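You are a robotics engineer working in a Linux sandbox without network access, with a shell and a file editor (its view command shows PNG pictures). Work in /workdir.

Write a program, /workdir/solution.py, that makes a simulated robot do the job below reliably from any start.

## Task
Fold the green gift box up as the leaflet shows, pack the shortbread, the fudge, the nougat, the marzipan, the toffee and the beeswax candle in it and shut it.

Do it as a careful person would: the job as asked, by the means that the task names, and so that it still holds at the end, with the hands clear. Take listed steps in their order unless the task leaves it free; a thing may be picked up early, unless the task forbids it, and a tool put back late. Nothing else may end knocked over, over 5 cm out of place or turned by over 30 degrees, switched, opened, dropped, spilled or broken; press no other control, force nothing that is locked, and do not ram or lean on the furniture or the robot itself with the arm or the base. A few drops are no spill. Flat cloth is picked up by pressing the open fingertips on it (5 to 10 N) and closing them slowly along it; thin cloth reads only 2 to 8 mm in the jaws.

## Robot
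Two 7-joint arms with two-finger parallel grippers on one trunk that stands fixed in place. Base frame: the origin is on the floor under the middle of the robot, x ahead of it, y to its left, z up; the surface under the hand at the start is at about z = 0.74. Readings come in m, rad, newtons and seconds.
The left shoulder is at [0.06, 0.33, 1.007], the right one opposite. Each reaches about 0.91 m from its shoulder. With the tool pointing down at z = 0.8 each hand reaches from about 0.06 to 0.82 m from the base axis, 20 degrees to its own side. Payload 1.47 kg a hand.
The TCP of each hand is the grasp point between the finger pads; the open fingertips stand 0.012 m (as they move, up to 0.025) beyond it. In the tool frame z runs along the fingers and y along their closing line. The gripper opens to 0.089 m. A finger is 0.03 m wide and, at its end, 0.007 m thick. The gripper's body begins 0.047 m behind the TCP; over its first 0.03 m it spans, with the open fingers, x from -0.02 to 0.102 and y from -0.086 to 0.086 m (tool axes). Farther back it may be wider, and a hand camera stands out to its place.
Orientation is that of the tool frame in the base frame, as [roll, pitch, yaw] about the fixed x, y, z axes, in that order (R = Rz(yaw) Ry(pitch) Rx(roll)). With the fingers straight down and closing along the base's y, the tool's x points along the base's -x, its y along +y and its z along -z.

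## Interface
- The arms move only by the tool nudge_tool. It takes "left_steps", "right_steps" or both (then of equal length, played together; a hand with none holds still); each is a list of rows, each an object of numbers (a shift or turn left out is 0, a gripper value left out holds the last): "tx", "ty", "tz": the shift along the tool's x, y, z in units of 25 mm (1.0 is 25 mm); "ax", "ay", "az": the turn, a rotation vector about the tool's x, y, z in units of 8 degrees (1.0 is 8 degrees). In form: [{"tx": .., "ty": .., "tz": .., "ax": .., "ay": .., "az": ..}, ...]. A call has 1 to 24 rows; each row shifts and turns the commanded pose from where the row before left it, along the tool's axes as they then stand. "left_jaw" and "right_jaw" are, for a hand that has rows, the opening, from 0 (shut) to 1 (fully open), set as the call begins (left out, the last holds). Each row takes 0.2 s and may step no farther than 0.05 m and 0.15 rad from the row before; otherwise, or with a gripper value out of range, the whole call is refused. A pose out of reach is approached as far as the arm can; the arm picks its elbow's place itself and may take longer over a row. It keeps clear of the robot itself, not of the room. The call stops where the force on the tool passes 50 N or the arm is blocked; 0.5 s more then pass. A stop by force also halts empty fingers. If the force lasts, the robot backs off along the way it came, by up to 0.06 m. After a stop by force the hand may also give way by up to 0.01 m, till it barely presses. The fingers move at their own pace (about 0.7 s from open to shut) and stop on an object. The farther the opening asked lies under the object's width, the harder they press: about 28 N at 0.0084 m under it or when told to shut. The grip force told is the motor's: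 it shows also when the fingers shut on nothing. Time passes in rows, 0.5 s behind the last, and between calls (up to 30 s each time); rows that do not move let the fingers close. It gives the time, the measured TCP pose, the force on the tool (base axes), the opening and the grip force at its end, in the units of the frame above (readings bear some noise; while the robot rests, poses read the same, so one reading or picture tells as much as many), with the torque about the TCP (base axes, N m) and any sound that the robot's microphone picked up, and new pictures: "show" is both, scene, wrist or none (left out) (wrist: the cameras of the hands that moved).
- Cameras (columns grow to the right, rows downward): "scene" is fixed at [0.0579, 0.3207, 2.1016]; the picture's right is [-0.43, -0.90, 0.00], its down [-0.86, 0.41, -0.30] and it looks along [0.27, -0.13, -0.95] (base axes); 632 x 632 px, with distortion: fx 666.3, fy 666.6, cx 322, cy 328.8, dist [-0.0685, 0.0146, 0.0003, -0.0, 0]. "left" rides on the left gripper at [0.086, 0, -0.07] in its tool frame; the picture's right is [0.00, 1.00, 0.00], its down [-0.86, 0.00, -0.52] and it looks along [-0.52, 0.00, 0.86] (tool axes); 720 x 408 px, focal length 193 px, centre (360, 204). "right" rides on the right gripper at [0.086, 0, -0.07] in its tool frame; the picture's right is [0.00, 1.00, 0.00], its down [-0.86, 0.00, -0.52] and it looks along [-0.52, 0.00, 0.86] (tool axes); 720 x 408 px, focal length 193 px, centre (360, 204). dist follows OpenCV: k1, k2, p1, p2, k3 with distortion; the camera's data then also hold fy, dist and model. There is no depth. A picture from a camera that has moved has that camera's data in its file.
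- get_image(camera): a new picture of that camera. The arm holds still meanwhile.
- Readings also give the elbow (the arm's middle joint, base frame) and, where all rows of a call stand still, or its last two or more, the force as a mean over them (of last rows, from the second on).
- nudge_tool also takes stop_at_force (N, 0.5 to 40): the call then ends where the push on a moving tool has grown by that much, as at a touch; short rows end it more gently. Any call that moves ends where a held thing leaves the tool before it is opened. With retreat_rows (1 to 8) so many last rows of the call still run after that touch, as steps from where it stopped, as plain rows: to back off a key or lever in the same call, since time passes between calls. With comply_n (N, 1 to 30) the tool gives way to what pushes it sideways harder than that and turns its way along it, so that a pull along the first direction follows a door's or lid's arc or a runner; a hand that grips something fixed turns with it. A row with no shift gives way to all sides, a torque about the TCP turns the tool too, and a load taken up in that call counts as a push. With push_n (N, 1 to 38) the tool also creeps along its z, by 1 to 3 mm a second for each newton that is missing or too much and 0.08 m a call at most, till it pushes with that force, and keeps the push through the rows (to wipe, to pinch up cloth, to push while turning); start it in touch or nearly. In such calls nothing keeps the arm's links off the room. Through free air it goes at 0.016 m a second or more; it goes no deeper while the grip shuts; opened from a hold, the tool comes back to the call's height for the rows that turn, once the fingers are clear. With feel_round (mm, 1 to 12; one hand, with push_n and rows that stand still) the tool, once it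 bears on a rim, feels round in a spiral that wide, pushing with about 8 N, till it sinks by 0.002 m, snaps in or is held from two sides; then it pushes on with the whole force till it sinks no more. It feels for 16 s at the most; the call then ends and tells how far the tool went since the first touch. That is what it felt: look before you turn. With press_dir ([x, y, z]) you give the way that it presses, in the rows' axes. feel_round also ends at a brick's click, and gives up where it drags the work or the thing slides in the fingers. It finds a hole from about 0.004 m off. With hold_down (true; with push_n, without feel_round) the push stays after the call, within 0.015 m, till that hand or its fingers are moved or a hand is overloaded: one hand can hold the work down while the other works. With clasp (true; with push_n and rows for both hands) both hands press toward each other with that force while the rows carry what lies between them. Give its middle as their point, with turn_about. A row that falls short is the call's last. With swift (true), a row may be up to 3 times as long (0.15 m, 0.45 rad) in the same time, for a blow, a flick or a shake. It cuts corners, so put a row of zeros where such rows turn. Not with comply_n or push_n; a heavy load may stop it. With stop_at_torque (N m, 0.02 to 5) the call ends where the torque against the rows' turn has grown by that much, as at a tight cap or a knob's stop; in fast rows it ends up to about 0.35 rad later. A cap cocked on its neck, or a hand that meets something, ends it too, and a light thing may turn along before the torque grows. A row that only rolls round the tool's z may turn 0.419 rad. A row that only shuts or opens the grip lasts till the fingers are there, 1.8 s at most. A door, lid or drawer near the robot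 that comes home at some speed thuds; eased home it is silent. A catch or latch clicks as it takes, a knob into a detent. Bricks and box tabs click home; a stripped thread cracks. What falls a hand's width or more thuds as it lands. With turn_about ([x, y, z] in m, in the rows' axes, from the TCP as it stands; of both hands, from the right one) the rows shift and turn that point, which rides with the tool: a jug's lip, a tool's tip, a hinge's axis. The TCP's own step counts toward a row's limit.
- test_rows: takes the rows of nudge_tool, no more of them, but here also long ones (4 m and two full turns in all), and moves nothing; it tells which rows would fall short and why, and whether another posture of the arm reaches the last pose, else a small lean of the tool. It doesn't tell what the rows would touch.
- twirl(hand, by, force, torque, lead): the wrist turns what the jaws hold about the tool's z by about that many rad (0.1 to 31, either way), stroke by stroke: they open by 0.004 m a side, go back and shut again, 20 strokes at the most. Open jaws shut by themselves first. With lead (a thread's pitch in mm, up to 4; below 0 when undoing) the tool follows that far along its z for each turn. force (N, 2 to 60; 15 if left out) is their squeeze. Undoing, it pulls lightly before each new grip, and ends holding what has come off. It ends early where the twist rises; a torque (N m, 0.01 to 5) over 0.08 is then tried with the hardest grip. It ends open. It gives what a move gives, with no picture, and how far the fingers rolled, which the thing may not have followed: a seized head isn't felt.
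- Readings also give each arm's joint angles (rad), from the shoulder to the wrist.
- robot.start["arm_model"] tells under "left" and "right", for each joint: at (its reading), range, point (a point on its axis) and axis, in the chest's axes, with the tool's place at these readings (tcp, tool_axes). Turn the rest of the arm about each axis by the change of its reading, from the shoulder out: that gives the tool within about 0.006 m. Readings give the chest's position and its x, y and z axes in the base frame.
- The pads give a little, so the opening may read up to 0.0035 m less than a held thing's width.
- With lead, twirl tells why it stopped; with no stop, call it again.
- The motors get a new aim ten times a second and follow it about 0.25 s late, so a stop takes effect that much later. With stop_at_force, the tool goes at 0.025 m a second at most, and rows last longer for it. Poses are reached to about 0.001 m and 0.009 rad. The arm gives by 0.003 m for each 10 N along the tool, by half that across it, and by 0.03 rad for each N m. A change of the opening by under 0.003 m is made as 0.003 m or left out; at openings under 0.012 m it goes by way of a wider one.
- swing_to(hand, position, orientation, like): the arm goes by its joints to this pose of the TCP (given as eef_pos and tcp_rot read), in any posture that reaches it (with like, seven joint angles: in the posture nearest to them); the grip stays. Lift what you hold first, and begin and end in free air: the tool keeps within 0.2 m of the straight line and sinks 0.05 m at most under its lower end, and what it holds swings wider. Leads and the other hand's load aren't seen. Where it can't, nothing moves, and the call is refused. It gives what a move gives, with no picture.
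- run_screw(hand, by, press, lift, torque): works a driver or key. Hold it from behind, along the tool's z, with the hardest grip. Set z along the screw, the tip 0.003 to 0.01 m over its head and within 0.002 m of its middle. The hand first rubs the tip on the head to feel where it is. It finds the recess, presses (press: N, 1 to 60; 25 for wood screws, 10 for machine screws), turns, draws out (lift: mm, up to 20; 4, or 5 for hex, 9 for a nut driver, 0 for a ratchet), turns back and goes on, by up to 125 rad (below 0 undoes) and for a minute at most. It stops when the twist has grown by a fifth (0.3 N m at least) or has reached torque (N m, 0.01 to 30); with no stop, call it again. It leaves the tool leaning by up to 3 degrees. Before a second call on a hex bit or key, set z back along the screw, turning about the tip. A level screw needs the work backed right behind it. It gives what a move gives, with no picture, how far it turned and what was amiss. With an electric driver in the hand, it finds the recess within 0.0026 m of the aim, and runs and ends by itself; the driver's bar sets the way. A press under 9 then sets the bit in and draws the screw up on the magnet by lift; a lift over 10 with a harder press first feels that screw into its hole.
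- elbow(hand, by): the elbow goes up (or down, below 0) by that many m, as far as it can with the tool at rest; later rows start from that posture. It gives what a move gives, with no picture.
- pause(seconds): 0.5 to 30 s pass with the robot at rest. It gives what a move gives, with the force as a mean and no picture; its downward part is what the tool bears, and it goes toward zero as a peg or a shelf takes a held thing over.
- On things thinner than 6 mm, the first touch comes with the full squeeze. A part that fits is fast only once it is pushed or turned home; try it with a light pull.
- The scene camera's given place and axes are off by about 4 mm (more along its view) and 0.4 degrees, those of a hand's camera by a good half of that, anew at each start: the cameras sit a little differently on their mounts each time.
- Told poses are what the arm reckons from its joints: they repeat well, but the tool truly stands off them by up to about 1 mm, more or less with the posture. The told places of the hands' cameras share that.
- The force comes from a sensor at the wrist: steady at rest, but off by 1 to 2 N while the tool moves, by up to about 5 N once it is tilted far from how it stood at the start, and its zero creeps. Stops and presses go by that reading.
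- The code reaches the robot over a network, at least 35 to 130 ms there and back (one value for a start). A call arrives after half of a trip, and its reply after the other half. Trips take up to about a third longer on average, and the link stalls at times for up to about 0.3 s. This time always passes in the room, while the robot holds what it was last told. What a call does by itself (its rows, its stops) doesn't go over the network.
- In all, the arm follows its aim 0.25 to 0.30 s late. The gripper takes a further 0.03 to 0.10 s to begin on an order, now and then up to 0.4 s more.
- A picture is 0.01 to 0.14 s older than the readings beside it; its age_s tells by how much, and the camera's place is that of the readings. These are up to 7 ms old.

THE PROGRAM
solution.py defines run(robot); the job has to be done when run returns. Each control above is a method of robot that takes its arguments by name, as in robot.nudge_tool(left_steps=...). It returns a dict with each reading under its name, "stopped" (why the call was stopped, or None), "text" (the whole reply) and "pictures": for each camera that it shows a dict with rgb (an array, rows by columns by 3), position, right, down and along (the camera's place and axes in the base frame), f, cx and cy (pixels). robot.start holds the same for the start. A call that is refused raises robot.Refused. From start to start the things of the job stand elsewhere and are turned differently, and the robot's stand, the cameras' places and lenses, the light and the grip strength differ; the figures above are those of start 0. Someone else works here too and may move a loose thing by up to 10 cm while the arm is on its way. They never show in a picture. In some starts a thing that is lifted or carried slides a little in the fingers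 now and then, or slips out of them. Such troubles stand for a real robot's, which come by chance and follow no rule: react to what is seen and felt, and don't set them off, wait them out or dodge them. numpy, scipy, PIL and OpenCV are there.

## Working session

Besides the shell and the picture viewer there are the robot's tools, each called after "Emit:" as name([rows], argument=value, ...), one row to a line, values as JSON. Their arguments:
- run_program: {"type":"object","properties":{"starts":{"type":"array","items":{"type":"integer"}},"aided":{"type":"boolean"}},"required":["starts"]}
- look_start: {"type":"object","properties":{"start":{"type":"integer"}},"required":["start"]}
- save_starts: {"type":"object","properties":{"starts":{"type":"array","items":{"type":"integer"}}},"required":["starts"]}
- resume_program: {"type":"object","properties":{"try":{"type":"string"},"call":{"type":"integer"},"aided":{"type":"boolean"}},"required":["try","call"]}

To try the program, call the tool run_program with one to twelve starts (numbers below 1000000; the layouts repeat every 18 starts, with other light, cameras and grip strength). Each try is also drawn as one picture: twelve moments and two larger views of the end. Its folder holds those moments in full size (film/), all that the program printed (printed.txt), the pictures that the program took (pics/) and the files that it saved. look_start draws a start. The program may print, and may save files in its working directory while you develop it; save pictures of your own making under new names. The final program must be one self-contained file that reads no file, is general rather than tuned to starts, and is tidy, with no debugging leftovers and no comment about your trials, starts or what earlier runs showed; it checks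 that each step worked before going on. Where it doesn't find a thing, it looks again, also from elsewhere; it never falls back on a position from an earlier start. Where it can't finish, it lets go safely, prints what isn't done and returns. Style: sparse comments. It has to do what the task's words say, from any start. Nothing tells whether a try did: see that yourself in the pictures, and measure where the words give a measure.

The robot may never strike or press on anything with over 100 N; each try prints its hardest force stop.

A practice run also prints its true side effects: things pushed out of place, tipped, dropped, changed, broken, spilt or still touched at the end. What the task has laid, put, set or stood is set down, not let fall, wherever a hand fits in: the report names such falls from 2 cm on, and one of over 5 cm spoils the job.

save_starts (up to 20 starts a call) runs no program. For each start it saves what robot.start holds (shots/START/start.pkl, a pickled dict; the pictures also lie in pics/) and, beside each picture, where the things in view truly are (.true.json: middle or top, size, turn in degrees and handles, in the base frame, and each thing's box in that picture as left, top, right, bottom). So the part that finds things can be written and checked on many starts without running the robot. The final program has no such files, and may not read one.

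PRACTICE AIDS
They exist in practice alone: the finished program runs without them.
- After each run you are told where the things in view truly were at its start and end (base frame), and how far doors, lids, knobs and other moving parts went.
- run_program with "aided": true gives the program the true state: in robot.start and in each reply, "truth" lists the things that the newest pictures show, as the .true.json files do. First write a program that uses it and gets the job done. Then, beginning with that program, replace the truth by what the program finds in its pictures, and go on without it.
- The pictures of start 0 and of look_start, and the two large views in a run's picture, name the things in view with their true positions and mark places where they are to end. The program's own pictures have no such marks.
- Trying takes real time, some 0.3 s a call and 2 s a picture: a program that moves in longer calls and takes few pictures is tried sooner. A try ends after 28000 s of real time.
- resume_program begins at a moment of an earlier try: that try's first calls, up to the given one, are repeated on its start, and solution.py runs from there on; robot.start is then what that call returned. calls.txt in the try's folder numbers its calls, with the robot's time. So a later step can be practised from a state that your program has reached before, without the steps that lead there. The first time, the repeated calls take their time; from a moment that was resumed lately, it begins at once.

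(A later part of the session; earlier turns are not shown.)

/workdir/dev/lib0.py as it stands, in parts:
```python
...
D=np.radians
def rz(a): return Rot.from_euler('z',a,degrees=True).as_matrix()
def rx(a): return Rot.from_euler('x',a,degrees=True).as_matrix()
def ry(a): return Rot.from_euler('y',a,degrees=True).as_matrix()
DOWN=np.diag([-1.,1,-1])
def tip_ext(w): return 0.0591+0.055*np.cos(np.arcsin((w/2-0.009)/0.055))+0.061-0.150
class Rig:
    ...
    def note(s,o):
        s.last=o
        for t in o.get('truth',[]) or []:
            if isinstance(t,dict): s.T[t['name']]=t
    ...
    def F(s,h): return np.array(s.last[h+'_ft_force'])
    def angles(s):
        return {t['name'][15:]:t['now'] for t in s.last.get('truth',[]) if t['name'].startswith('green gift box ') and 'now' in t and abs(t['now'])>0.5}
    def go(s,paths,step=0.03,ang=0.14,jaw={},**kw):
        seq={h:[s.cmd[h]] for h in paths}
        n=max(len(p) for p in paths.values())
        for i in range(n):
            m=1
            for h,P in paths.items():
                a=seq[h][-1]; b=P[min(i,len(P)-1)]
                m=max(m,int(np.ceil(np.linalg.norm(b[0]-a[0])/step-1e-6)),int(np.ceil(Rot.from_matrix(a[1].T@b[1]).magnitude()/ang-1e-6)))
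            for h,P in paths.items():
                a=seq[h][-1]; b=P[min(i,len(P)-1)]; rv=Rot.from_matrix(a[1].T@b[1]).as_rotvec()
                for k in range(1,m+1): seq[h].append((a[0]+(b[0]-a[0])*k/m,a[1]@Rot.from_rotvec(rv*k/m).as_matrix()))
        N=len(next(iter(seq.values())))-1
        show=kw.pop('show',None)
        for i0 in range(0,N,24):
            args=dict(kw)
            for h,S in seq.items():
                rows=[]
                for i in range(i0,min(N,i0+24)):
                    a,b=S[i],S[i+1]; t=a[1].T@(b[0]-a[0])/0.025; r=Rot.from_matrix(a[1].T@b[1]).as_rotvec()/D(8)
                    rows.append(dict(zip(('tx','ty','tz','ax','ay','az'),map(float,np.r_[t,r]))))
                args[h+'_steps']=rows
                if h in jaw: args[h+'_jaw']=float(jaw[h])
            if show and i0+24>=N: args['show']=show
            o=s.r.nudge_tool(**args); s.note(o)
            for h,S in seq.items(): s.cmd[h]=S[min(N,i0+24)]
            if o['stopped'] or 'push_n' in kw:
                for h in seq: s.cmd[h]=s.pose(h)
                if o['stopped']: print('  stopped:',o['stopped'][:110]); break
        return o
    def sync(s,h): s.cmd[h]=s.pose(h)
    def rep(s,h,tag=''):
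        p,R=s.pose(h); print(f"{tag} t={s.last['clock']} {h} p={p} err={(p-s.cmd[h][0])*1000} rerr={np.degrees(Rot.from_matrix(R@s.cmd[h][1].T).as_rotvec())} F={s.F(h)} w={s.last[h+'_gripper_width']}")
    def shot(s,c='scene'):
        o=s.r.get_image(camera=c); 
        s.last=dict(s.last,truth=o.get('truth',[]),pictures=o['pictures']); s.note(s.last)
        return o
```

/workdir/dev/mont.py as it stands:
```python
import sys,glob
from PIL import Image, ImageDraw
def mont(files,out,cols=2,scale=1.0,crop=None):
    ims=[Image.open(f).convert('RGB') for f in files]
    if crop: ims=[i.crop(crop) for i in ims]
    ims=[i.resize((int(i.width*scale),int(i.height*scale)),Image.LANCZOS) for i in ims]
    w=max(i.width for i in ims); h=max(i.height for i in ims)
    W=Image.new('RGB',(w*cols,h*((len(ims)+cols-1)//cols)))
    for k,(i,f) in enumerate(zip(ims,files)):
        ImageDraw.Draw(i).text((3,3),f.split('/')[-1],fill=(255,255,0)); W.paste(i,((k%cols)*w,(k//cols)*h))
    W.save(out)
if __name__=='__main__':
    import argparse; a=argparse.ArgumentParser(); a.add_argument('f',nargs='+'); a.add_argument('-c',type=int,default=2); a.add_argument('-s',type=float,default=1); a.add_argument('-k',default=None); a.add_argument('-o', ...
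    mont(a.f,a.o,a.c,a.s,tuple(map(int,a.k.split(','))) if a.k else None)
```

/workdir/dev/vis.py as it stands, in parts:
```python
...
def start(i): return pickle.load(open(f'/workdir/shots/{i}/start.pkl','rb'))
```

Emit:
run_program(starts=[16], aided=true)

```text
start 16: the program ran to its end; ended at 21 s after 14 calls; force stops 0; side effects: gift box is still touched; picture: runs/005_start16/film.png
truly, at the start (base frame, m): green gift box middle [0.551, 0.208, 0.741], turned 0.0 degrees; shortbread middle [0.464, -0.029, 0.75], turned 80.0 degrees; green gift box inside top [0.551, 0.21, 0.743], turned 0.0 degrees; fudge middle [0.589, -0.153, 0.75], turned 135.0 degrees; nougat middle [0.405, -0.154, 0.75], turned 107.0 degrees; marzipan middle [0.493, -0.173, 0.749], turned 4.0 degrees; toffee middle [0.613, -0.02, 0.749], turned -144.0 degrees; beeswax candle middle [0.538, 0.0, 0.75], turned -54.0 degrees; green gift box right side middle [0.672, 0.209, 0.741], turned to 0.0 degrees (shut 90.0, open 0.0); green gift box back wall middle [0.551, 0.309, 0.741], turned to 0.0 degrees (shut 90.0, open 0.0); green gift box front wall middle [0.552, 0.107, 0.741], turned to -0.0 degrees (shut 90.0, open 0.0); orange flat plug middle [0.513, -0.281, 0.745], turned -96.0 degrees; green gift box right back ear middle [0.671, 0.309, 0.741], turned to 0.0 degrees (shut 90.0, open 0.0); orange round plug middle [0.509, -0.327, 0.746], turned -96.0 degrees; orange charging lead middle [0.413, -0.294, 0.742]; green gift box wall top middle [0.552, 0.08, 0.741], turned to -0.0 degrees (shut 90.0, open 0.0)
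truly, at the end (base frame, m): green gift box middle [0.555, 0.207, 0.741], turned 0.0 degrees; shortbread middle [0.464, -0.029, 0.75], turned 80.0 degrees; green gift box inside top [0.555, 0.209, 0.743], turned 0.0 degrees; fudge middle [0.589, -0.153, 0.75], turned 135.0 degrees; nougat middle [0.405, -0.154, 0.75], turned 107.0 degrees; marzipan middle [0.493, -0.173, 0.749], turned 4.0 degrees; toffee middle [0.613, -0.02, 0.749], turned -144.0 degrees; beeswax candle middle [0.538, 0.0, 0.75], turned -54.0 degrees; green gift box left side middle [0.434, 0.206, 0.742], turned to 1.0 degrees (shut 90.0, open 0.0); green gift box back wall middle [0.554, 0.308, 0.741], turned to 0.0 degrees (shut 90.0, open 0.0); green gift box right back ear middle [0.675, 0.308, 0.742], turned to 0.0 degrees (shut 90.0, open 0.0); green gift box right side middle [0.675, 0.207, 0.742], turned to 0.0 degrees (shut 90.0, open 0.0); green gift box left front ear middle [0.435, 0.104, 0.742], turned to -0.0 degrees (shut 90.0, open 0.0); green gift box right lid wing middle [0.664, 0.407, 0.742], turned to 0.0 degrees (shut 90.0, open 0.0); green gift box lid middle [0.554, 0.403, 0.742], turned to -0.0 degrees (shut 90.0, open 0.0); green gift box left back ear middle [0.434, 0.306, 0.742], turned to 0.0 degrees (shut 90.0, open 0.0)
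truly, parts that move: green gift box right side turns from 90 (shut) to 0 (open) degrees: 0 at the start, 0 to 0 on the way, 0 at the end; green gift box back wall turns from 90 (shut) to 0 (open) degrees: 0 at the start, 0 to 0 on the way, 0 at the end; green gift box front wall turns from 90 (shut) to 0 (open) degrees: -0 at the start, -0 to -0 on the way, -0 at the end; green gift box right back ear turns from 90 (shut) to 0 (open) degrees: 0 at the start, 0 to 0 on the way, 0 at the end; green gift box wall top turns from 90 (shut) to 0 (open) degrees: -0 at the start, -0 to -0 on the way, -0 at the end; green gift box left side turns from 90 (shut) to 0 (open) degrees: -0 at the start, -0 to 1.8 on the way, 1 at the end; green gift box left front ear turns from 90 (shut) to 0 (open) degrees: -0 at the start, -0 to -0 on the way, -0 at the end; green gift box left back ear turns from 90 (shut) to 0 (open) degrees: 0 at the start, 0 to 0 on the way, 0 at the end
.0, 'tilt': 0, 'foot_top_z': [0.74, 0.743]}
  stopped: stopped in row 5 (right hand): the force on the tool changed by as much as was asked; the commanded pose now l
touch t=7.3 right p=[0.383  0.1688 0.7648] err=[0. 0. 0.] rerr=[0. 0. 0.] F=[0.1 0.  0. ] w=0.0
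up1 t=8.2 right p=[0.3838 0.1688 0.7651] err=[ 0.8  0.  -0.2] rerr=[-0.0913  0.0001 -0.0913] F=[ 0.1 -0.1 -0.1] w=0.0
  stopped: stopped in row 16 (right hand): the force on the tool changed by as much as was asked; the commanded pose now 
edge t=12.0 right p=[0.3955 0.1685 0.7655] err=[0. 0. 0.] rerr=[0. 0. 0.] F=[-0.2 -0.1 -0.1] w=0.0
 t=12.0 left p=[0.613  0.267  0.7671] err=[ 1.1 -0.8 -0.1] rerr=[-0.068  -0.1719 -0.0002] F=[-5.9  2.8 23.8] w=0.0
{'name': 'green gift box', 'centre': [0.554, 0.207, 0.741], 'size': [0.193, 0.153, 0.003], 'yaw': 0.0, 'tilt': 0, 'foot_top_z': [0.74, 0.743]} {}
edge u [-0.1555 -0.0395  0.0255]
a0 t=12.9 right p=[0.3957 0.1685 0.7658] err=[-1.8  0.   0.3] rerr=[-0.0913  0.1719  0.0341] F=[-2.8 -0.9  0.5] w=0.0
{} [0.554, 0.207, 0.741] [-5.2  2.7 23.5]
a2 t=13.8 right p=[0.3961 0.1686 0.7662] err=[-1.4298  0.1    -1.0101] rerr=[-0.2059  0.1718  0.0343] F=[-2.5 -1.3 -0.4] w=0.0
{} [0.554, 0.207, 0.741] [-4.7  2.7 23.3]
a4 t=14.7 right p=[0.3963 0.1685 0.7672] err=[-1.3194  0.     -1.7181] rerr=[-0.2057  0.1721 -0.0909] F=[-2.7 -1.  -0.9] w=0.0
{'left side': 1.8} [0.554, 0.207, 0.741] [-4.3  2.5 23. ]
a7 t=16.1 right p=[0.3983 0.1687 0.7717] err=[0.4348 0.2    0.2284] rerr=[0.2057 0.0577 0.2057] F=[ 0.  -0.3 -0.1] w=0.0
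{'left side': 1.0} [0.554, 0.207, 0.741] [-4.4  2.6 24.5]
a10 t=17.1 right p=[0.3985 0.1682 0.7734] err=[ 0.2556 -0.3    -0.6088] rerr=[0.0913 0.0001 0.0913] F=[ 0.1 -0.1 -0.3] w=0.0
{'left side': 1.0} [0.554, 0.207, 0.741] [-4.7  2.6 24.9]
a15 t=18.0 right p=[0.3995 0.168  0.7783] err=[ 0.3304 -0.5     0.1179] rerr=[0.0913 0.0001 0.0913] F=[ 0.1 -0.1 -0.1] w=0.0
{'left side': 1.0} [0.555, 0.207, 0.741] [-4.4  2.5 24.8]
a22 t=18.9 right p=[0.401  0.1684 0.7833] err=[-0.068  -0.1    -0.5557] rerr=[0.0913 0.0001 0.0913] F=[ 0.  -0.1 -0.3] w=0.0
{'left side': 1.0} [0.555, 0.207, 0.741] [-4.4  2.4 24.8]
a30 t=19.8 right p=[0.404  0.1686 0.7898] err=[-0.0648  0.1    -0.2   ] rerr=[0.0913 0.0001 0.0913] F=[ 0.2  0.1 -0.2] w=0.0
{'left side': 1.0} [0.555, 0.207, 0.741] [-4.2  2.3 24.9]
a45 t=20.7 right p=[0.4117 0.1684 0.8   ] err=[-0.1518 -0.1    -0.1482] rerr=[0.0911 0.0575 0.2058] F=[0.1 0.  0. ] w=0.0
{'left side': 1.0} [0.555, 0.207, 0.741] [-4.   2.3 24.6]
```

```bash
cd /workdir; head -3 runs/005_start16/printed.txt; cat > dev/e4.py <<'E'
def run(robot):
    g=Rig(robot); t0=time.time()
    b=g.T['green gift box']; c=np.array(b['centre']); c[2]=0.74; B=rz(b['yaw'])
    W=lambda u,v,z: c+B@np.array([u,v,z])
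    Rl=B@DOWN
    tipL=W(0.075,0.06,0.008)
    Rr=B@ry(-5)@rz(90)@DOWN
    w=0.0887
    off=Rr@np.array([0,w/2,tip_ext(w)]); print(off)
    tip=W(-0.1455-0.006,-0.05,0.008)
    o=g.go({'left':[(tipL-Rl[:,2]*0.025+[0,0,0.1],Rl),(tipL-Rl[:,2]*0.025,Rl)],'right':[(tip-off+[0,0,0.1],Rr),(tip-off,Rr)]},step=0.045,jaw={'left':0,'right':1})
    o=g.go({'left':[g.cmd['left']]*5},push_n=35,hold_down=True,show='wrist'); g.rep('left','hold'); print(g.T['green gift box']['centre'])
    o=g.go({'right':[(g.cmd['right'][0]-[0,0,0.02],Rr)]},step=0.003,stop_at_force=3); g.rep('right','touch'); print(B.T@(g.cmd['right'][0]+off-c))
    p=g.cmd['right'][0]+[0,0,0.0003]
    o=g.go({'right':[(p,Rr)]}); g.rep('right','up1')
    o=g.go({'right':[(p+B[:,0]*0.02,Rr)]},step=0.001,stop_at_force=4,show='wrist'); g.rep('right','edge'); g.rep('left'); print(g.T['green gift box']['centre'],g.angles())
    p0=g.cmd['right'][0].copy(); print('edge u',B.T@(p0+off-c))
    L=0.049
    def arc(a,pre=0.004): return p0+B@np.array([L*(1-np.cos(D(a)))+pre,0,L*np.sin(D(a))])
    for a in [0,2,4,7,10,15,22,30,45,60]:
        o=g.go({'right':[(arc(a),Rr)]},show='wrist'); g.rep('right',f'a{a}'); print(g.angles(),g.T['green gift box']['centre'],g.F('left'))
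    q=g.cmd['right'][0].copy()
    o=g.go({'right':[(q-B[:,0]*0.035,Rr)]},step=0.01,show='wrist'); g.rep('right','back'); print(g.angles(), time.time()-t0)
E
cat dev/lib0.py dev/e4.py > solution.py
```

```text
hold t=5.7 left p=[0.6119 0.2678 0.7672] err=[0. 0. 0.] rerr=[0. 0. 0.] F=[-9.1  4.1 25. ] w=0.0
{'name': 'green gift box', 'centre': [0.553, 0.208, 0.741], 'size': [0.193, 0.153, 0.003], 'yaw': 0.0, 'tilt': 0, 'foot_top_z': [0.74, 0.743]}
  stopped: stopped in row 5 (right hand): the force on the tool changed by as much as was asked; the commanded pose now l
```

Emit:
run_program(starts=[16], aided=true)

```text
start 16: the program ran to its end; ended at 24 s after 16 calls; force stops 0; side effects: none; picture: runs/006_start16/film.png
truly, at the start (base frame, m): green gift box middle [0.551, 0.208, 0.741], turned 0.0 degrees; shortbread middle [0.464, -0.029, 0.75], turned 80.0 degrees; green gift box inside top [0.551, 0.21, 0.743], turned 0.0 degrees; fudge middle [0.589, -0.153, 0.75], turned 135.0 degrees; nougat middle [0.405, -0.154, 0.75], turned 107.0 degrees; marzipan middle [0.493, -0.173, 0.749], turned 4.0 degrees; toffee middle [0.613, -0.02, 0.749], turned -144.0 degrees; beeswax candle middle [0.538, 0.0, 0.75], turned -54.0 degrees; green gift box right side middle [0.672, 0.209, 0.741], turned to 0.0 degrees (shut 90.0, open 0.0); green gift box back wall middle [0.551, 0.309, 0.741], turned to 0.0 degrees (shut 90.0, open 0.0); green gift box front wall middle [0.552, 0.107, 0.741], turned to -0.0 degrees (shut 90.0, open 0.0); orange flat plug middle [0.513, -0.281, 0.745], turned -96.0 degrees; green gift box right back ear middle [0.671, 0.309, 0.741], turned to 0.0 degrees (shut 90.0, open 0.0); orange round plug middle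 [0.509, -0.327, 0.746], turned -96.0 degrees; orange charging lead middle [0.413, -0.294, 0.742]; green gift box wall top middle [0.552, 0.08, 0.741], turned to -0.0 degrees (shut 90.0, open 0.0)
truly, at the end (base frame, m): green gift box middle [0.551, 0.208, 0.741], turned 0.0 degrees; shortbread middle [0.464, -0.029, 0.75], turned 80.0 degrees; green gift box inside top [0.551, 0.21, 0.743], turned 0.0 degrees; fudge middle [0.589, -0.153, 0.75], turned 135.0 degrees; nougat middle [0.405, -0.154, 0.75], turned 107.0 degrees; marzipan middle [0.493, -0.173, 0.749], turned 4.0 degrees; toffee middle [0.613, -0.02, 0.749], turned -144.0 degrees; beeswax candle middle [0.538, 0.0, 0.75], turned -54.0 degrees; green gift box right back ear middle [0.671, 0.309, 0.741], turned to 0.0 degrees (shut 90.0, open 0.0); green gift box right side middle [0.672, 0.209, 0.741], turned to 0.0 degrees (shut 90.0, open 0.0); green gift box back wall middle [0.551, 0.309, 0.741], turned to 0.0 degrees (shut 90.0, open 0.0); green gift box left front ear middle [0.432, 0.105, 0.741], turned to -0.0 degrees (shut 90.0, open 0.0); green gift box left side middle [0.431, 0.207, 0.741], turned to -0.0 degrees (shut 90.0, open 0.0); green gift box right lid wing middle [0.661, 0.408, 0.741], turned to 0.0 degrees (shut 90.0, open 0.0); green gift box front wall middle [0.552, 0.107, 0.741], turned to -0.0 degrees (shut 90.0, open 0.0); green gift box lid middle [0.55, 0.404, 0.741], turned to 0.0 degrees (shut 90.0, open 0.0)
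truly, parts that move: green gift box right side turns from 90 (shut) to 0 (open) degrees: 0 at the start, 0 to 0 on the way, 0 at the end; green gift box back wall turns from 90 (shut) to 0 (open) degrees: 0 at the start, 0 to 0 on the way, 0 at the end; green gift box front wall turns from 90 (shut) to 0 (open) degrees: -0 at the start, -0 to -0 on the way, -0 at the end; green gift box right back ear turns from 90 (shut) to 0 (open) degrees: 0 at the start, 0 to 0 on the way, 0 at the end; green gift box wall top turns from 90 (shut) to 0 (open) degrees: -0 at the start, -0 to -0 on the way, -0 at the end; green gift box left front ear turns from 90 (shut) to 0 (open) degrees: -0 at the start, -0 to -0 on the way, -0 at the end; green gift box left side turns from 90 (shut) to 0 (open) degrees: -0 at the start, -0 to -0 on the way, -0 at the end; green gift box inner wall turns from 90 (shut) to 0 (open) degrees: 0 at the start, 0 to 0 on the way, 0 at the end
.8 right p=[0.4461 0.1146 0.8601] err=[  3.4851 -43.4    116.046 ] rerr=[ 0.5991  0.2758 -9.6929] F=[-0.1 -0.2  0.2] w=0.0887
[-0.1515 -0.05   -0.012 ]
up1 t=7.7 right p=[0.446  0.1145 0.86  ] err=[  3.3851 -43.5    115.646 ] rerr=[ 0.7134  0.2661 -9.6926] F=[-0.1 -0.1  0.2] w=0.0887
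edge t=12.5 right p=[0.4662 0.1107 0.8597] err=[  3.5851 -47.3    115.346 ] rerr=[ 0.7137  0.2654 -9.8072] F=[ 0.   0.1 -0.3] w=0.0887
 t=12.5 left p=[0.6223 0.2635 0.8369] err=[  0.2   0.  -14.6] rerr=[ 0.0002 -0.1146  0.    ] F=[ 0.1 -0.1  0.2] w=0.0
[0.551, 0.208, 0.741] {}
edge u [-0.1315 -0.05   -0.0117]
a0 t=13.4 right p=[0.4693 0.11   0.8603] err=[  2.6851 -48.     115.946 ] rerr=[ 0.7183  0.3233 -9.6922] F=[-0.1  0.  -0.1] w=0.0887
{} [0.551, 0.208, 0.741] [0.1 0.  0.2]
a2 t=14.3 right p=[0.4695 0.1101 0.8619] err=[  2.8553 -47.9    115.8359] rerr=[ 0.7086  0.209  -9.6929] F=[-0.4 -0.1  0. ] w=0.0887
{} [0.551, 0.208, 0.741] [-0.1  0.   0.1]
a4 t=15.2 right p=[0.4696 0.1103 0.8631] err=[  2.8658 -47.7    115.3279] rerr=[ 0.7086  0.209  -9.6929] F=[-0.1  0.1 -0.2] w=0.0887
{} [0.551, 0.208, 0.741] [-0.1 -0.1  0.2]
a7 t=16.2 right p=[0.4703 0.1092 0.8662] err=[  3.3199 -48.8    115.8744] rerr=[ 0.7086  0.209  -9.6929] F=[-0.1  0.1 -0.2] w=0.0887
{} [0.551, 0.208, 0.741] [0.  0.  0.1]
a10 t=17.3 right p=[0.4717 0.1092 0.8689] err=[  4.3407 -48.8    116.0372] rerr=[ 0.5945  0.2181 -9.8078] F=[ 0.1 -0.1 -0.2] w=0.0887
{} [0.551, 0.208, 0.741] [ 0.  -0.2  0.2]
a15 t=18.4 right p=[0.4715 0.1095 0.8723] err=[  3.2155 -48.5    115.2638] rerr=[ 0.7086  0.209  -9.6929] F=[ 0.1  0.  -0.4] w=0.0887
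{} [0.551, 0.208, 0.741] [ 0.  -0.1  0.2]
a22 t=19.4 right p=[0.4729 0.1085 0.8787] err=[  2.7171 -49.5    115.9902] rerr=[ 0.7183  0.3233 -9.6922] F=[ 0.   0.2 -0.3] w=0.0887
{} [0.551, 0.208, 0.741] [ 0.1 -0.1  0.2]
a30 t=20.5 right p=[0.4755 0.1079 0.8839] err=[  2.3204 -50.1    115.046 ] rerr=[ 0.7183  0.3233 -9.6922] F=[-0.4  0.  -0.3] w=0.0887
{} [0.551, 0.208, 0.741] [ 0.  -0.1  0.2]
a45 t=21.4 right p=[0.4757 0.1078 0.8841] err=[ -5.2666 -50.2    105.0977] rerr=[ 0.7134  0.2661 -9.6926] F=[-0.2  0.  -0.3] w=0.0887
{} [0.551, 0.208, 0.741] [ 0.  -0.1  0.3]
a60 t=22.3 right p=[0.4795 0.106  0.8879] err=[-11.6149 -52.     101.1107] rerr=[ 1.037   0.0074 -9.8081] F=[-0.3  0.  -0.4] w=0.0887
{} [0.551, 0.208, 0.741] [0.  0.  0.1]
back t=23.8 right p=[0.4451 0.1123 0.8881] err=[-11.0149 -45.7    101.3107] rerr=[ 1.0843 -0.1129 -9.9237] F=[ 0.2 -0.2  0. ] w=0.0887
{} 46.652289628982544
```

```bash
cd /workdir; head -8 runs/006_start16/printed.txt | cut -c1-250; python3 dev/mont.py runs/006_start16/film/0[1-3]*.png runs/006_start16/film/11*.png
```

```text
[-0.0431  0.     -0.0161]
hold t=4.7 left p=[0.6221 0.2635 0.8515] err=[0. 0. 0.] rerr=[0. 0. 0.] F=[-0.3 -0.1  0.2] w=0.0
[0.551, 0.208, 0.741]
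touch t=6.8 right p=[0.4461 0.1146 0.8601] err=[  3.4851 -43.4    116.046 ] rerr=[ 0.5991  0.2758 -9.6929] F=[-0.1 -0.2  0.2] w=0.0887
[-0.1515 -0.05   -0.012 ]
up1 t=7.7 right p=[0.446  0.1145 0.86  ] err=[  3.3851 -43.5    115.646 ] rerr=[ 0.7134  0.2661 -9.6926] F=[-0.1 -0.1  0.2] w=0.0887
edge t=12.5 right p=[0.4662 0.1107 0.8597] err=[  3.5851 -47.3    115.346 ] rerr=[ 0.7137  0.2654 -9.8072] F=[ 0.   0.1 -0.3] w=0.0887
 t=12.5 left p=[0.6223 0.2635 0.8369] err=[  0.2   0.  -14.6] rerr=[ 0.0002 -0.1146  0.    ] F=[ 0.1 -0.1  0.2] w=0.0
```

View /workdir/pics/m.png

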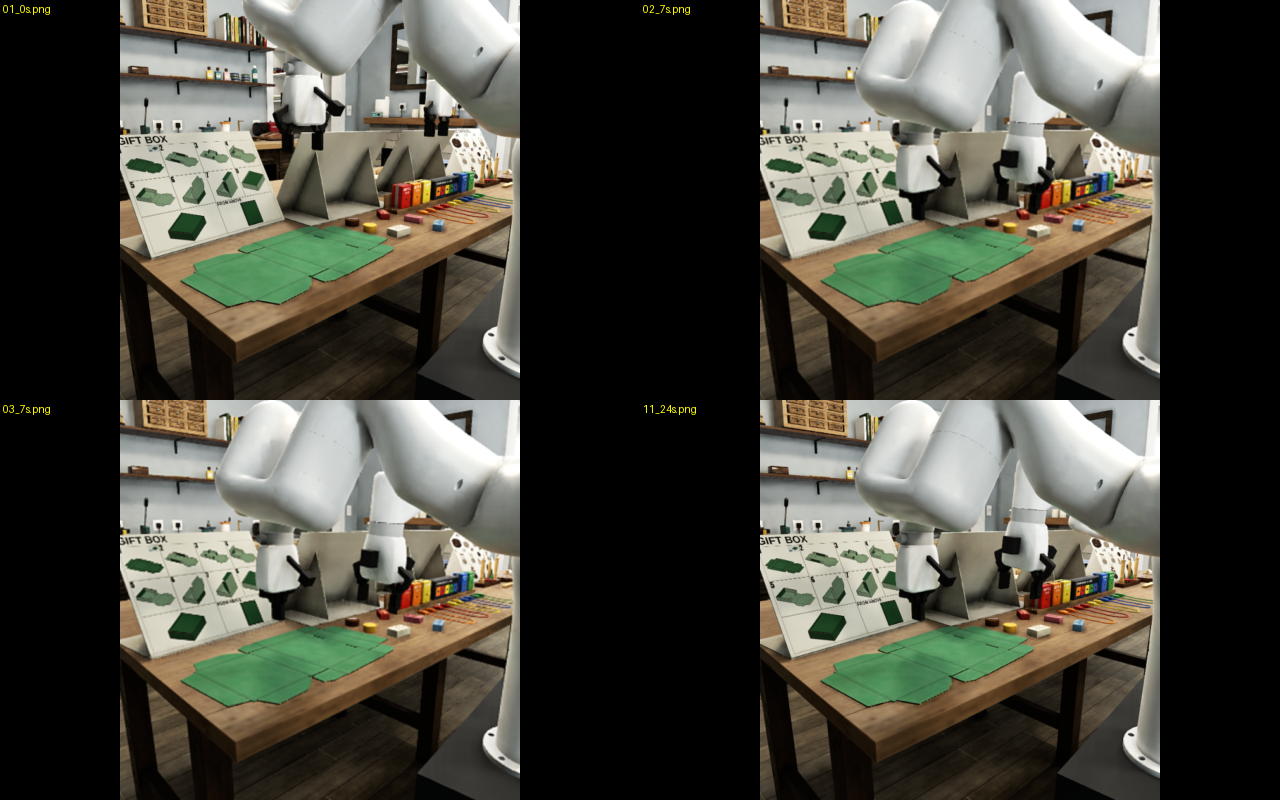

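```bash
cd /workdir; python3 - <<'E'
s=open('/workdir/dev/lib0.py').read()
s=s.replace("o=s.r.nudge_tool(**args); s.note(o)\n","o=s.r.nudge_tool(**args); s.note(o); s.msg(o)\n")
s+='''    def msg(s,o):
        for l in o['text'].split('\\n'):
            if not l.startswith(('clock','left_','right_','chest','stopped in','left joints','right joints')) and l.strip(): print('   |',l[:400])
    def rows(s,a,P,step=0.03,ang=0.14):
        rows=[]
        for b in P:
            rv=Rot.from_matrix(a[1].T@b[1]).as_rotvec()
            m=max(1,int(np.ceil(np.linalg.norm(b[0]-a[0])/step-1e-6)),int(np.ceil(np.linalg.norm(rv)/ang-1e-6)))
            for k in range(m):
                R=a[1]@Rot.from_rotvec(rv*k/m).as_matrix()
                rows.append(dict(zip(('tx','ty','tz','ax','ay','az'),map(float,np.r_[R.T@(b[0]-a[0])/m/0.025,rv/m/D(8)]))))
            a=b
        return rows
'''
open('/workdir/dev/lib0.py','w').write(s)
E
cat > dev/e5.py <<'E'
def run(robot):
    g=Rig(robot)
    pl=np.array([0.5,0.25,0.85])
    g.go({'left':[(pl,DOWN)],'right':[(np.array([0.5,-0.1,0.85]),DOWN)]},step=0.045,jaw={'left':0,'right':0})
    t=time.time()
    o=robot.test_rows(right_steps=g.rows(g.cmd['right'],[(np.array([0.5,0.14,0.85]),DOWN)],step=0.01)); print(time.time()-t,{k:v for k,v in o.items()})
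    def app(R,tag,jaw=0):
        g.go({'right':[(np.array([0.5,-0.05,0.85]),R)]},step=0.045,jaw={'right':jaw})
        o=g.go({'right':[(np.array([0.5,0.25,0.85]),R)]},step=0.03); g.rep('right',tag); print(g.last['right_joint angles'],g.last['left_joint angles'])
        g.sync('right')
    app(DOWN,'vert')
    app(rx(20)@DOWN,'tilt20')
    app(rz(90)@DOWN,'yaw90 open',1)
    app(rx(30)@rz(90)@DOWN,'yaw90 tilt30',0)
    g.go({'left':[(pl,rx(-30)@DOWN)]},step=0.045)
    app(rx(30)@rz(90)@DOWN,'yaw90 tilt30 both',0)
    g.shot('left'); g.shot('right')
E
cat dev/lib0.py dev/e5.py > solution.py
```

```text
(no output)
```

Emit:
run_program(starts=[16])

```text
start 16: the program ran to its end; ended at 20 s after 15 calls; force stops 0; side effects: none; picture: runs/007_start16/film.png
truly, at the start (base frame, m): green gift box middle [0.551, 0.208, 0.741], turned 0.0 degrees; shortbread middle [0.464, -0.029, 0.75], turned 80.0 degrees; green gift box inside top [0.551, 0.21, 0.743], turned 0.0 degrees; fudge middle [0.589, -0.153, 0.75], turned 135.0 degrees; nougat middle [0.405, -0.154, 0.75], turned 107.0 degrees; marzipan middle [0.493, -0.173, 0.749], turned 4.0 degrees; toffee middle [0.613, -0.02, 0.749], turned -144.0 degrees; beeswax candle middle [0.538, 0.0, 0.75], turned -54.0 degrees; green gift box right side middle [0.672, 0.209, 0.741], turned to 0.0 degrees (shut 90.0, open 0.0); green gift box back wall middle [0.551, 0.309, 0.741], turned to 0.0 degrees (shut 90.0, open 0.0); green gift box front wall middle [0.552, 0.107, 0.741], turned to -0.0 degrees (shut 90.0, open 0.0); orange flat plug middle [0.513, -0.281, 0.745], turned -96.0 degrees; green gift box right back ear middle [0.671, 0.309, 0.741], turned to 0.0 degrees (shut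 90.0, open 0.0); orange round plug middle [0.509, -0.327, 0.746], turned -96.0 degrees; orange charging lead middle [0.413, -0.294, 0.742]; green gift box wall top middle [0.552, 0.08, 0.741], turned to -0.0 degrees (shut 90.0, open 0.0)
truly, at the end (base frame, m): green gift box middle [0.551, 0.208, 0.741], turned 0.0 degrees; shortbread middle [0.464, -0.029, 0.75], turned 80.0 degrees; green gift box inside top [0.551, 0.21, 0.743], turned 0.0 degrees; fudge middle [0.589, -0.153, 0.75], turned 135.0 degrees; nougat middle [0.405, -0.154, 0.75], turned 107.0 degrees; marzipan middle [0.493, -0.173, 0.749], turned 4.0 degrees; toffee middle [0.613, -0.02, 0.749], turned -144.0 degrees; beeswax candle middle [0.538, 0.0, 0.75], turned -54.0 degrees; green gift box inner wall middle [0.552, 0.053, 0.741], turned to 0.0 degrees (shut 90.0, open 0.0); green gift box wall top middle [0.552, 0.08, 0.741], turned to -0.0 degrees (shut 90.0, open 0.0); green gift box front wall middle [0.552, 0.107, 0.741], turned to -0.0 degrees (shut 90.0, open 0.0); green gift box back wall middle [0.551, 0.309, 0.741], turned to 0.0 degrees (shut 90.0, open 0.0); green gift box left side middle [0.431, 0.207, 0.741], turned to -0.0 degrees (shut 90.0, open 0.0); green gift box left back ear middle [0.43, 0.308, 0.741], turned to 0.0 degrees (shut 90.0, open 0.0); green gift box left front ear middle [0.432, 0.105, 0.741], turned to -0.0 degrees (shut 90.0, open 0.0); green gift box lid middle [0.55, 0.404, 0.741], turned to 0.0 degrees (shut 90.0, open 0.0)
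truly, parts that move: green gift box right side turns from 90 (shut) to 0 (open) degrees: 0 at the start, 0 to 0 on the way, 0 at the end; green gift box back wall turns from 90 (shut) to 0 (open) degrees: 0 at the start, 0 to 0 on the way, 0 at the end; green gift box front wall turns from 90 (shut) to 0 (open) degrees: -0 at the start, -0 to -0 on the way, -0 at the end; green gift box right back ear turns from 90 (shut) to 0 (open) degrees: 0 at the start, 0 to 0 on the way, 0 at the end; green gift box wall top turns from 90 (shut) to 0 (open) degrees: -0 at the start, -0 to -0 on the way, -0 at the end; green gift box left side turns from 90 (shut) to 0 (open) degrees: -0 at the start, -0 to -0 on the way, -0 at the end; green gift box left back ear turns from 90 (shut) to 0 (open) degrees: 0 at the start, 0 to 0 on the way, 0 at the end; green gift box left front ear turns from 90 (shut) to 0 (open) degrees: -0 at the start, -0 to -0 on the way, -0 at the end
 by 0.004 m and 0.0 rad; another posture of the arm reaches the last pose)', 'pictures': {}}
   | right hand out of reach, approached as far as the arm can: row 5 (row 5: joint 1 at its end (1 is at the shoulder); short by 0.004 m and 0.0 rad)
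vert t=4.6 right p=[0.5003 0.0964 0.8509] err=[   0.3 -153.6    0.9] rerr=[0.0912 0.0574 0.0912] F=[-0.2  0.4 -0.1] w=0.0
[3.06, -1.316, -1.602, 1.464, -1.312, 1.564, -1.765] [1.941, -1.002, -1.548, 2.204, -1.087, 1.264, -2.208]
   | right hand out of reach, approached as far as the arm can: row 8 (row 8: joint 1 at its end (1 is at the shoulder); short by 0.013 m and 0.0 rad)
tilt20 t=9.2 right p=[0.5029 0.1738 0.8471] err=[  2.9 -76.2  -2.9] rerr=[ 0.4313 -0.0008 -0.2058] F=[ -0.7 -14.2   0.1] w=0.0
[3.042, -1.461, -1.566, 1.499, -1.401, 1.232, -1.747] [1.918, -1.014, -1.55, 2.203, -1.087, 1.258, -2.22]
   | right hand out of reach, approached as far as the arm can: row 11 (row 11: joint 7 at its end (1 is at the shoulder); short by 0.019 m and 0.14 rad)
   | right hand out of reach, approached as far as the arm can: row 1 (row 1: joint 7 at its end (1 is at the shoulder); short by 0.01 m and 0.0 rad)
yaw90 open t=13.0 right p=[0.5027 0.013  0.8525] err=[   2.7 -237.     2.5] rerr=[  2.1805   2.7486 -15.7737] F=[0.  0.1 0.3] w=0.0887
[2.81, -1.646, -1.286, 1.709, -1.555, 1.827, -3.063] [1.941, -1.002, -1.548, 2.204, -1.087, 1.264, -2.208]
   | right hand out of reach, approached as far as the arm can: row 1 (row 1: joint 7 at its end (1 is at the shoulder); short by 0.016 m and 0.14 rad)
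   | right hand out of reach, approached as far as the arm can: row 1 (row 1: joint 7 at its end (1 is at the shoulder); short by 0.018 m and 0.0 rad)
yaw90 tilt30 t=16.2 right p=[0.5059 0.0221 0.8462] err=[   5.9 -227.9   -3.8] rerr=[-27.4863   6.8976 -15.1154] F=[0.2 0.  0.1] w=0.0
[2.829, -1.618, -1.323, 1.679, -1.541, 1.785, -3.06] [1.941, -1.002, -1.548, 2.204, -1.087, 1.264, -2.208]
   | right hand out of reach, approached as far as the arm can: row 1 (row 1: joint 7 at its end (1 is at the shoulder); short by 0.013 m and 0.105 rad)
   | right hand out of reach, approached as far as the arm can: row 1 (row 1: joint 7 at its end (1 is at the shoulder); short by 0.018 m and 0.0 rad)
yaw90 tilt30 both t=19.5 right p=[0.5094 0.0296 0.84  ] err=[   9.4 -220.4  -10. ] rerr=[-27.4606   7.0226 -15.6205] F=[-0.1 -0.1 -0.3] w=0.0
[2.848, -1.602, -1.351, 1.651, -1.534, 1.756, -3.058] [1.696, -1.356, -1.56, 2.257, -0.995, 1.084, -2.466]
```

```bash
cd /workdir; cat > dev/kin.py <<'E'
class Arm:
    def __init__(s,start,h):
        m=start['arm_model'][h]; s.h=h
        C=np.array(start['chest axes']).T; o=np.array(start['chest position'])
        s.q0=np.array(m['at']); s.lim=np.array(m['range'])
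        s.pt=np.array(m['point'])@C.T+o; s.ax=np.array(m['axis'])@C.T; s.ax/=np.linalg.norm(s.ax,axis=1)[:,None]
        s.p0=C@np.array(m['tcp'])+o; s.R0=Rot.from_matrix(C@np.array(m['tool_axes']).T).as_matrix()
    def fk(s,q):
        R=np.eye(3); t=np.zeros(3); P=[];A=[]
        Ri=Rot.from_rotvec(s.ax*(q-s.q0)[:,None]).as_matrix()
        for i in range(7):
            P.append(R@s.pt[i]+t); A.append(R@s.ax[i])
            t=t+R@(s.pt[i]-Ri[i]@s.pt[i]); R=R@Ri[i]
        return R@s.p0+t,R@s.R0,np.array(P),np.array(A)
    def ik(s,p,R,q,lock3=None,n=60):
        q=np.array(q,float)
        for _ in range(n):
            a,Ra,P,A=s.fk(q)
            e=np.r_[p-a,0.3*Rot.from_matrix(R@Ra.T).as_rotvec()]
            J=np.vstack([np.cross(A,a-P).T,0.3*A.T])
            if lock3 is not None: J=np.vstack([J,0.3*np.eye(7)[2]]); e=np.r_[e,0.3*(lock3-q[2])]
            if np.linalg.norm(e)<1e-5: break
            d=J.T@np.linalg.solve(J@J.T+1e-4*np.eye(len(e)),e); q+=d*min(1,0.4/np.abs(d).max())
        return q,np.linalg.norm(e)
E
cat > dev/t1.py <<'E'
exec(open('/workdir/dev/lib0.py').read()); exec(open('/workdir/dev/kin.py').read())
s=pickle.load(open('/workdir/shots/16/start.pkl','rb'))
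for h in ('left','right'):
    A=Arm(s,h); p,R,P,X=A.fk(np.zeros(7)); print(h,p,'\n',R,'\n',P,'\n',X)
    for pos in [(0.5,0.25,0.78),(0.4,0.15,0.78),(0.7,0.15,0.78)]:
        q,e=A.ik(np.array(pos),DOWN,[0,0.5,0,1.5,0,1,-2.5],0); print(pos,q,e)
for i in range(18):
    s=pickle.load(open(f'/workdir/shots/{i}/start.pkl','rb')); print(i,s['left_joint angles'],s['right_joint angles'])
E
python3 dev/t1.py
```

```text
left [-0.0413  0.3302  1.8892] 
 [[-1.     -0.0003  0.    ]
 [ 0.0003 -1.      0.0001]
 [ 0.      0.0001  1.    ]] 
 [[ 0.0599  0.3301  1.007 ]
 [ 0.0599  0.3301  1.007 ]
 [ 0.0599  0.3301  1.3   ]
 [ 0.1124  0.3301  1.3   ]
 [ 0.0349  0.3301  1.6425]
 [ 0.0349  0.3301  1.6425]
 [-0.0412  0.3302  1.7394]] 
 [[ 0.      0.     -1.    ]
 [ 0.0003  1.      0.    ]
 [-0.     -0.     -1.    ]
 [ 0.0002  1.     -0.0001]
 [ 0.0001 -0.0001 -1.    ]
 [ 0.0003  1.     -0.    ]
 [-0.     -0.0001 -1.    ]]
(0.5, 0.25, 0.78) [ 0.1799  0.2565 -0.      2.3307 -0.0002  0.5544 -2.9614] 8.033731041523861e-06
(0.4, 0.15, 0.78) [ 0.4869  0.0968 -0.      2.5597 -0.0003  0.4851 -2.6544] 7.540106479389145e-06
(0.7, 0.15, 0.78) [ 0.2742  0.8886 -0.      1.2665 -0.0001  0.9865 -2.8673] 1.8655361388676885e-06
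right [-0.0414 -0.3299  1.8892] 
 [[-1.     -0.0002 -0.0002]
 [ 0.0002 -1.      0.0001]
 [-0.0002  0.0001  1.    ]] 
 [[ 0.0597 -0.3299  1.007 ]
 [ 0.0597 -0.3299  1.007 ]
 [ 0.0597 -0.3299  1.3   ]
 [ 0.1122 -0.33    1.3   ]
 [ 0.0347 -0.3299  1.6424]
 [ 0.0347 -0.3299  1.6424]
 [-0.0414 -0.3299  1.7394]] 
 [[ 0.      0.      1.    ]
 [ 0.0002  1.      0.    ]
 [ 0.      0.      1.    ]
 [ 0.0002  1.      0.    ]
 [-0.0001 -0.      1.    ]
 [ 0.0002  1.     -0.    ]
 [-0.0002  0.0001  1.    ]]
(0.5, 0.25, 0.78) [ 0.9216  1.3391  0.      0.4454 -0.      1.3522 -2.2201] 0.002953760776026364
(0.4, 0.15, 0.78) [ 0.9542  0.6283  0.      1.7247 -0.0001  0.7888 -2.1875] 3.774201485760443e-07
(0.7, 0.15, 0.78) [ 0.6434  1.4087  0.      0.3292 -0.      1.3698 -2.4984] 0.07498894553628536
0 [1.084, -0.567, -0.602, 2.124, -0.312, 1.504, -2.56] [0.456, -0.07, 0.073, 2.03, 0.003, 1.182, -2.616]
1 [0.834, -0.195, -0.335, 1.976, -0.066, 1.351, -2.623] [1.6, -0.641, -1.098, 2.101, -0.571, 1.401, -2.433]
2 [0.85, -0.216, -0.368, 2.094, -0.082, 1.25, -2.627] [1.157, -0.293, -0.649, 2.115, -0.185, 1.269, -2.557]
3 [0.864, -0.29, -0.199, 2.068, -0.058, 1.358, -2.457] [1.548, -0.721, -0.998, 2.19, -0.597, 1.426, -2.36]
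4 [1.269, -0.417, -0.744, 2.133, -0.286, 1.333, -2.505] [0.969, -0.183, -0.45, 1.984, -0.082, 1.321, -2.597]
5 [1.314, -0.469, -0.927, 2.164, -0.384, 1.292, -2.583] [2.093, -0.775, -1.482, 1.785, -0.777, 1.478, -2.405]
6 [0.895, -0.271, -0.421, 2.068, -0.112, 1.321, -2.625] [-0.892, 0.463, 1.368, 1.819, -0.476, 1.26, -2.531]
7 [0.831, -0.194, -0.335, 2.009, -0.065, 1.318, -2.625] [1.124, -0.555, -0.634, 2.142, -0.319, 1.47, -2.541]
8 [0.258, 0.26, 0.41, 1.515, -0.103, 1.389, -2.466] [1.381, -0.852, -1.044, 2.217, -0.712, 1.473, -2.527]
9 [0.836, -0.199, -0.34, 1.99, -0.068, 1.34, -2.623] [1.536, -0.677, -0.998, 2.079, -0.559, 1.489, -2.436]
10 [0.785, -0.148, -0.276, 2.0, -0.042, 1.285, -2.618] [1.098, -0.661, -0.632, 2.217, -0.374, 1.492, -2.536]
11 [0.234, -0.047, 0.068, 2.068, 0.003, 1.119, -2.841] [1.766, -0.735, -1.332, 2.0, -0.721, 1.405, -2.485]
12 [0.81, -0.157, -0.312, 2.08, -0.051, 1.21, -2.62] [1.611, -0.571, -1.23, 2.044, -0.552, 1.346, -2.569]
13 [1.26, -0.456, -0.757, 2.201, -0.319, 1.297, -2.496] [1.71, -0.557, -1.281, 2.11, -0.56, 1.257, -2.473]
14 [1.642, -0.651, -1.14, 2.054, -0.595, 1.424, -2.445] [1.147, -0.424, -0.679, 2.229, -0.274, 1.262, -2.543]
15 [0.684, 0.033, -0.075, 1.843, 0.002, 1.265, -2.534] [1.342, -0.874, -0.941, 2.203, -0.668, 1.559, -2.513]
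16 [2.262, -0.913, -1.522, 1.663, -0.913, 1.552, -2.347] [1.62, -0.625, -1.152, 2.084, -0.574, 1.377, -2.466]
17 [0.82, -0.176, -0.326, 2.075, -0.061, 1.234, -2.623] [1.129, -0.524, -0.644, 2.157, -0.307, 1.422, -2.541]
```

```bash
cd /workdir; cat >> dev/lib0.py <<'E'
    def swing(s,h,p,R,j3=0.0,seed7=-2.0):
        A=Arm(s.r.start,h); best=None
        for j7 in (-2.5,-1,0.5,2):
            q,e=A.ik(p,R,[0.3,0.5,j3,1.5,0,1,j7],j3)
            q=(q+np.pi)%(2*np.pi)-np.pi
            if e<1e-3 and np.all(q>A.lim[:,0]) and np.all(q<A.lim[:,1]): best=q; break
        print('swing',h,q,e)
        o=s.r.swing_to(hand=h,position=[float(x) for x in p],orientation=[float(x) for x in Rot.from_matrix(R).as_euler('xyz')],like=[float(x) for x in q]); s.note(o); s.msg(o); s.cmd[h]=(p,R); s.rep(h,'swung'); s.q(h)
    def q(s,h): print('   q',h,s.last[h+'_joint angles'])
E
cat > dev/e4.py <<'E'
def run(robot):
    g=Rig(robot); t0=time.time()
    b=g.T['green gift box']; c=np.array(b['centre']); c[2]=0.74; B=rz(b['yaw'])
    W=lambda u,v,z: c+B@np.array([u,v,z])
    Rr=B@rx(20)@DOWN
    tipR=W(0.05,-0.03,0.008)
    Rl=B@ry(-5)@rz(-90)@DOWN
    w=0.0887
    off=Rl@np.array([0,-w/2,tip_ext(w)]); print(off)
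    tip=W(-0.1455-0.006,0.04,0.008)
    g.swing('left',tip-off+[0,0,0.1],Rl)
    g.swing('right',tipR-Rr[:,2]*0.025+[0,0,0.1],Rr)
    o=g.go({'right':[(tipR-Rr[:,2]*0.025,Rr)],'left':[(tip-off,Rl)]},step=0.045,jaw={'left':1,'right':0}); g.q('left'); g.q('right')
    o=g.go({'right':[g.cmd['right']]*5},push_n=35,hold_down=True,show='wrist'); g.rep('right','hold'); print(g.T['green gift box']['centre'])
    h='left'
    o=g.go({h:[(g.cmd[h][0]-[0,0,0.02],Rl)]},step=0.003,stop_at_force=3); g.rep(h,'touch'); print(B.T@(g.cmd[h][0]+off-c))
    p=g.cmd[h][0]+[0,0,0.0003]
    o=g.go({h:[(p,Rl)]}); g.rep(h,'up1')
    o=g.go({h:[(p+B[:,0]*0.02,Rl)]},step=0.001,stop_at_force=4,show='wrist'); g.rep(h,'edge'); g.rep('right'); print(g.T['green gift box']['centre'],g.angles())
    p0=g.cmd[h][0].copy(); print('edge u',B.T@(p0+off-c))
    L=0.049
    def arc(a,pre=0.004): return p0+B@np.array([L*(1-np.cos(D(a)))+pre,0,L*np.sin(D(a))])
    for a in [0,2,4,7,10,15,22,30,45,60]:
        o=g.go({h:[(arc(a),Rl)]},show='wrist'); g.rep(h,f'a{a}'); print(g.angles(),g.T['green gift box']['centre'],g.F('right'))
    q=g.cmd[h][0].copy()
    o=g.go({h:[(q-B[:,0]*0.03,Rl)]},step=0.01,show='both'); g.rep(h,'back'); print(g.angles(), time.time()-t0); g.q(h)
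E
cat dev/lib0.py dev/kin.py dev/e4.py > solution.py
```

```text
(no output)
```

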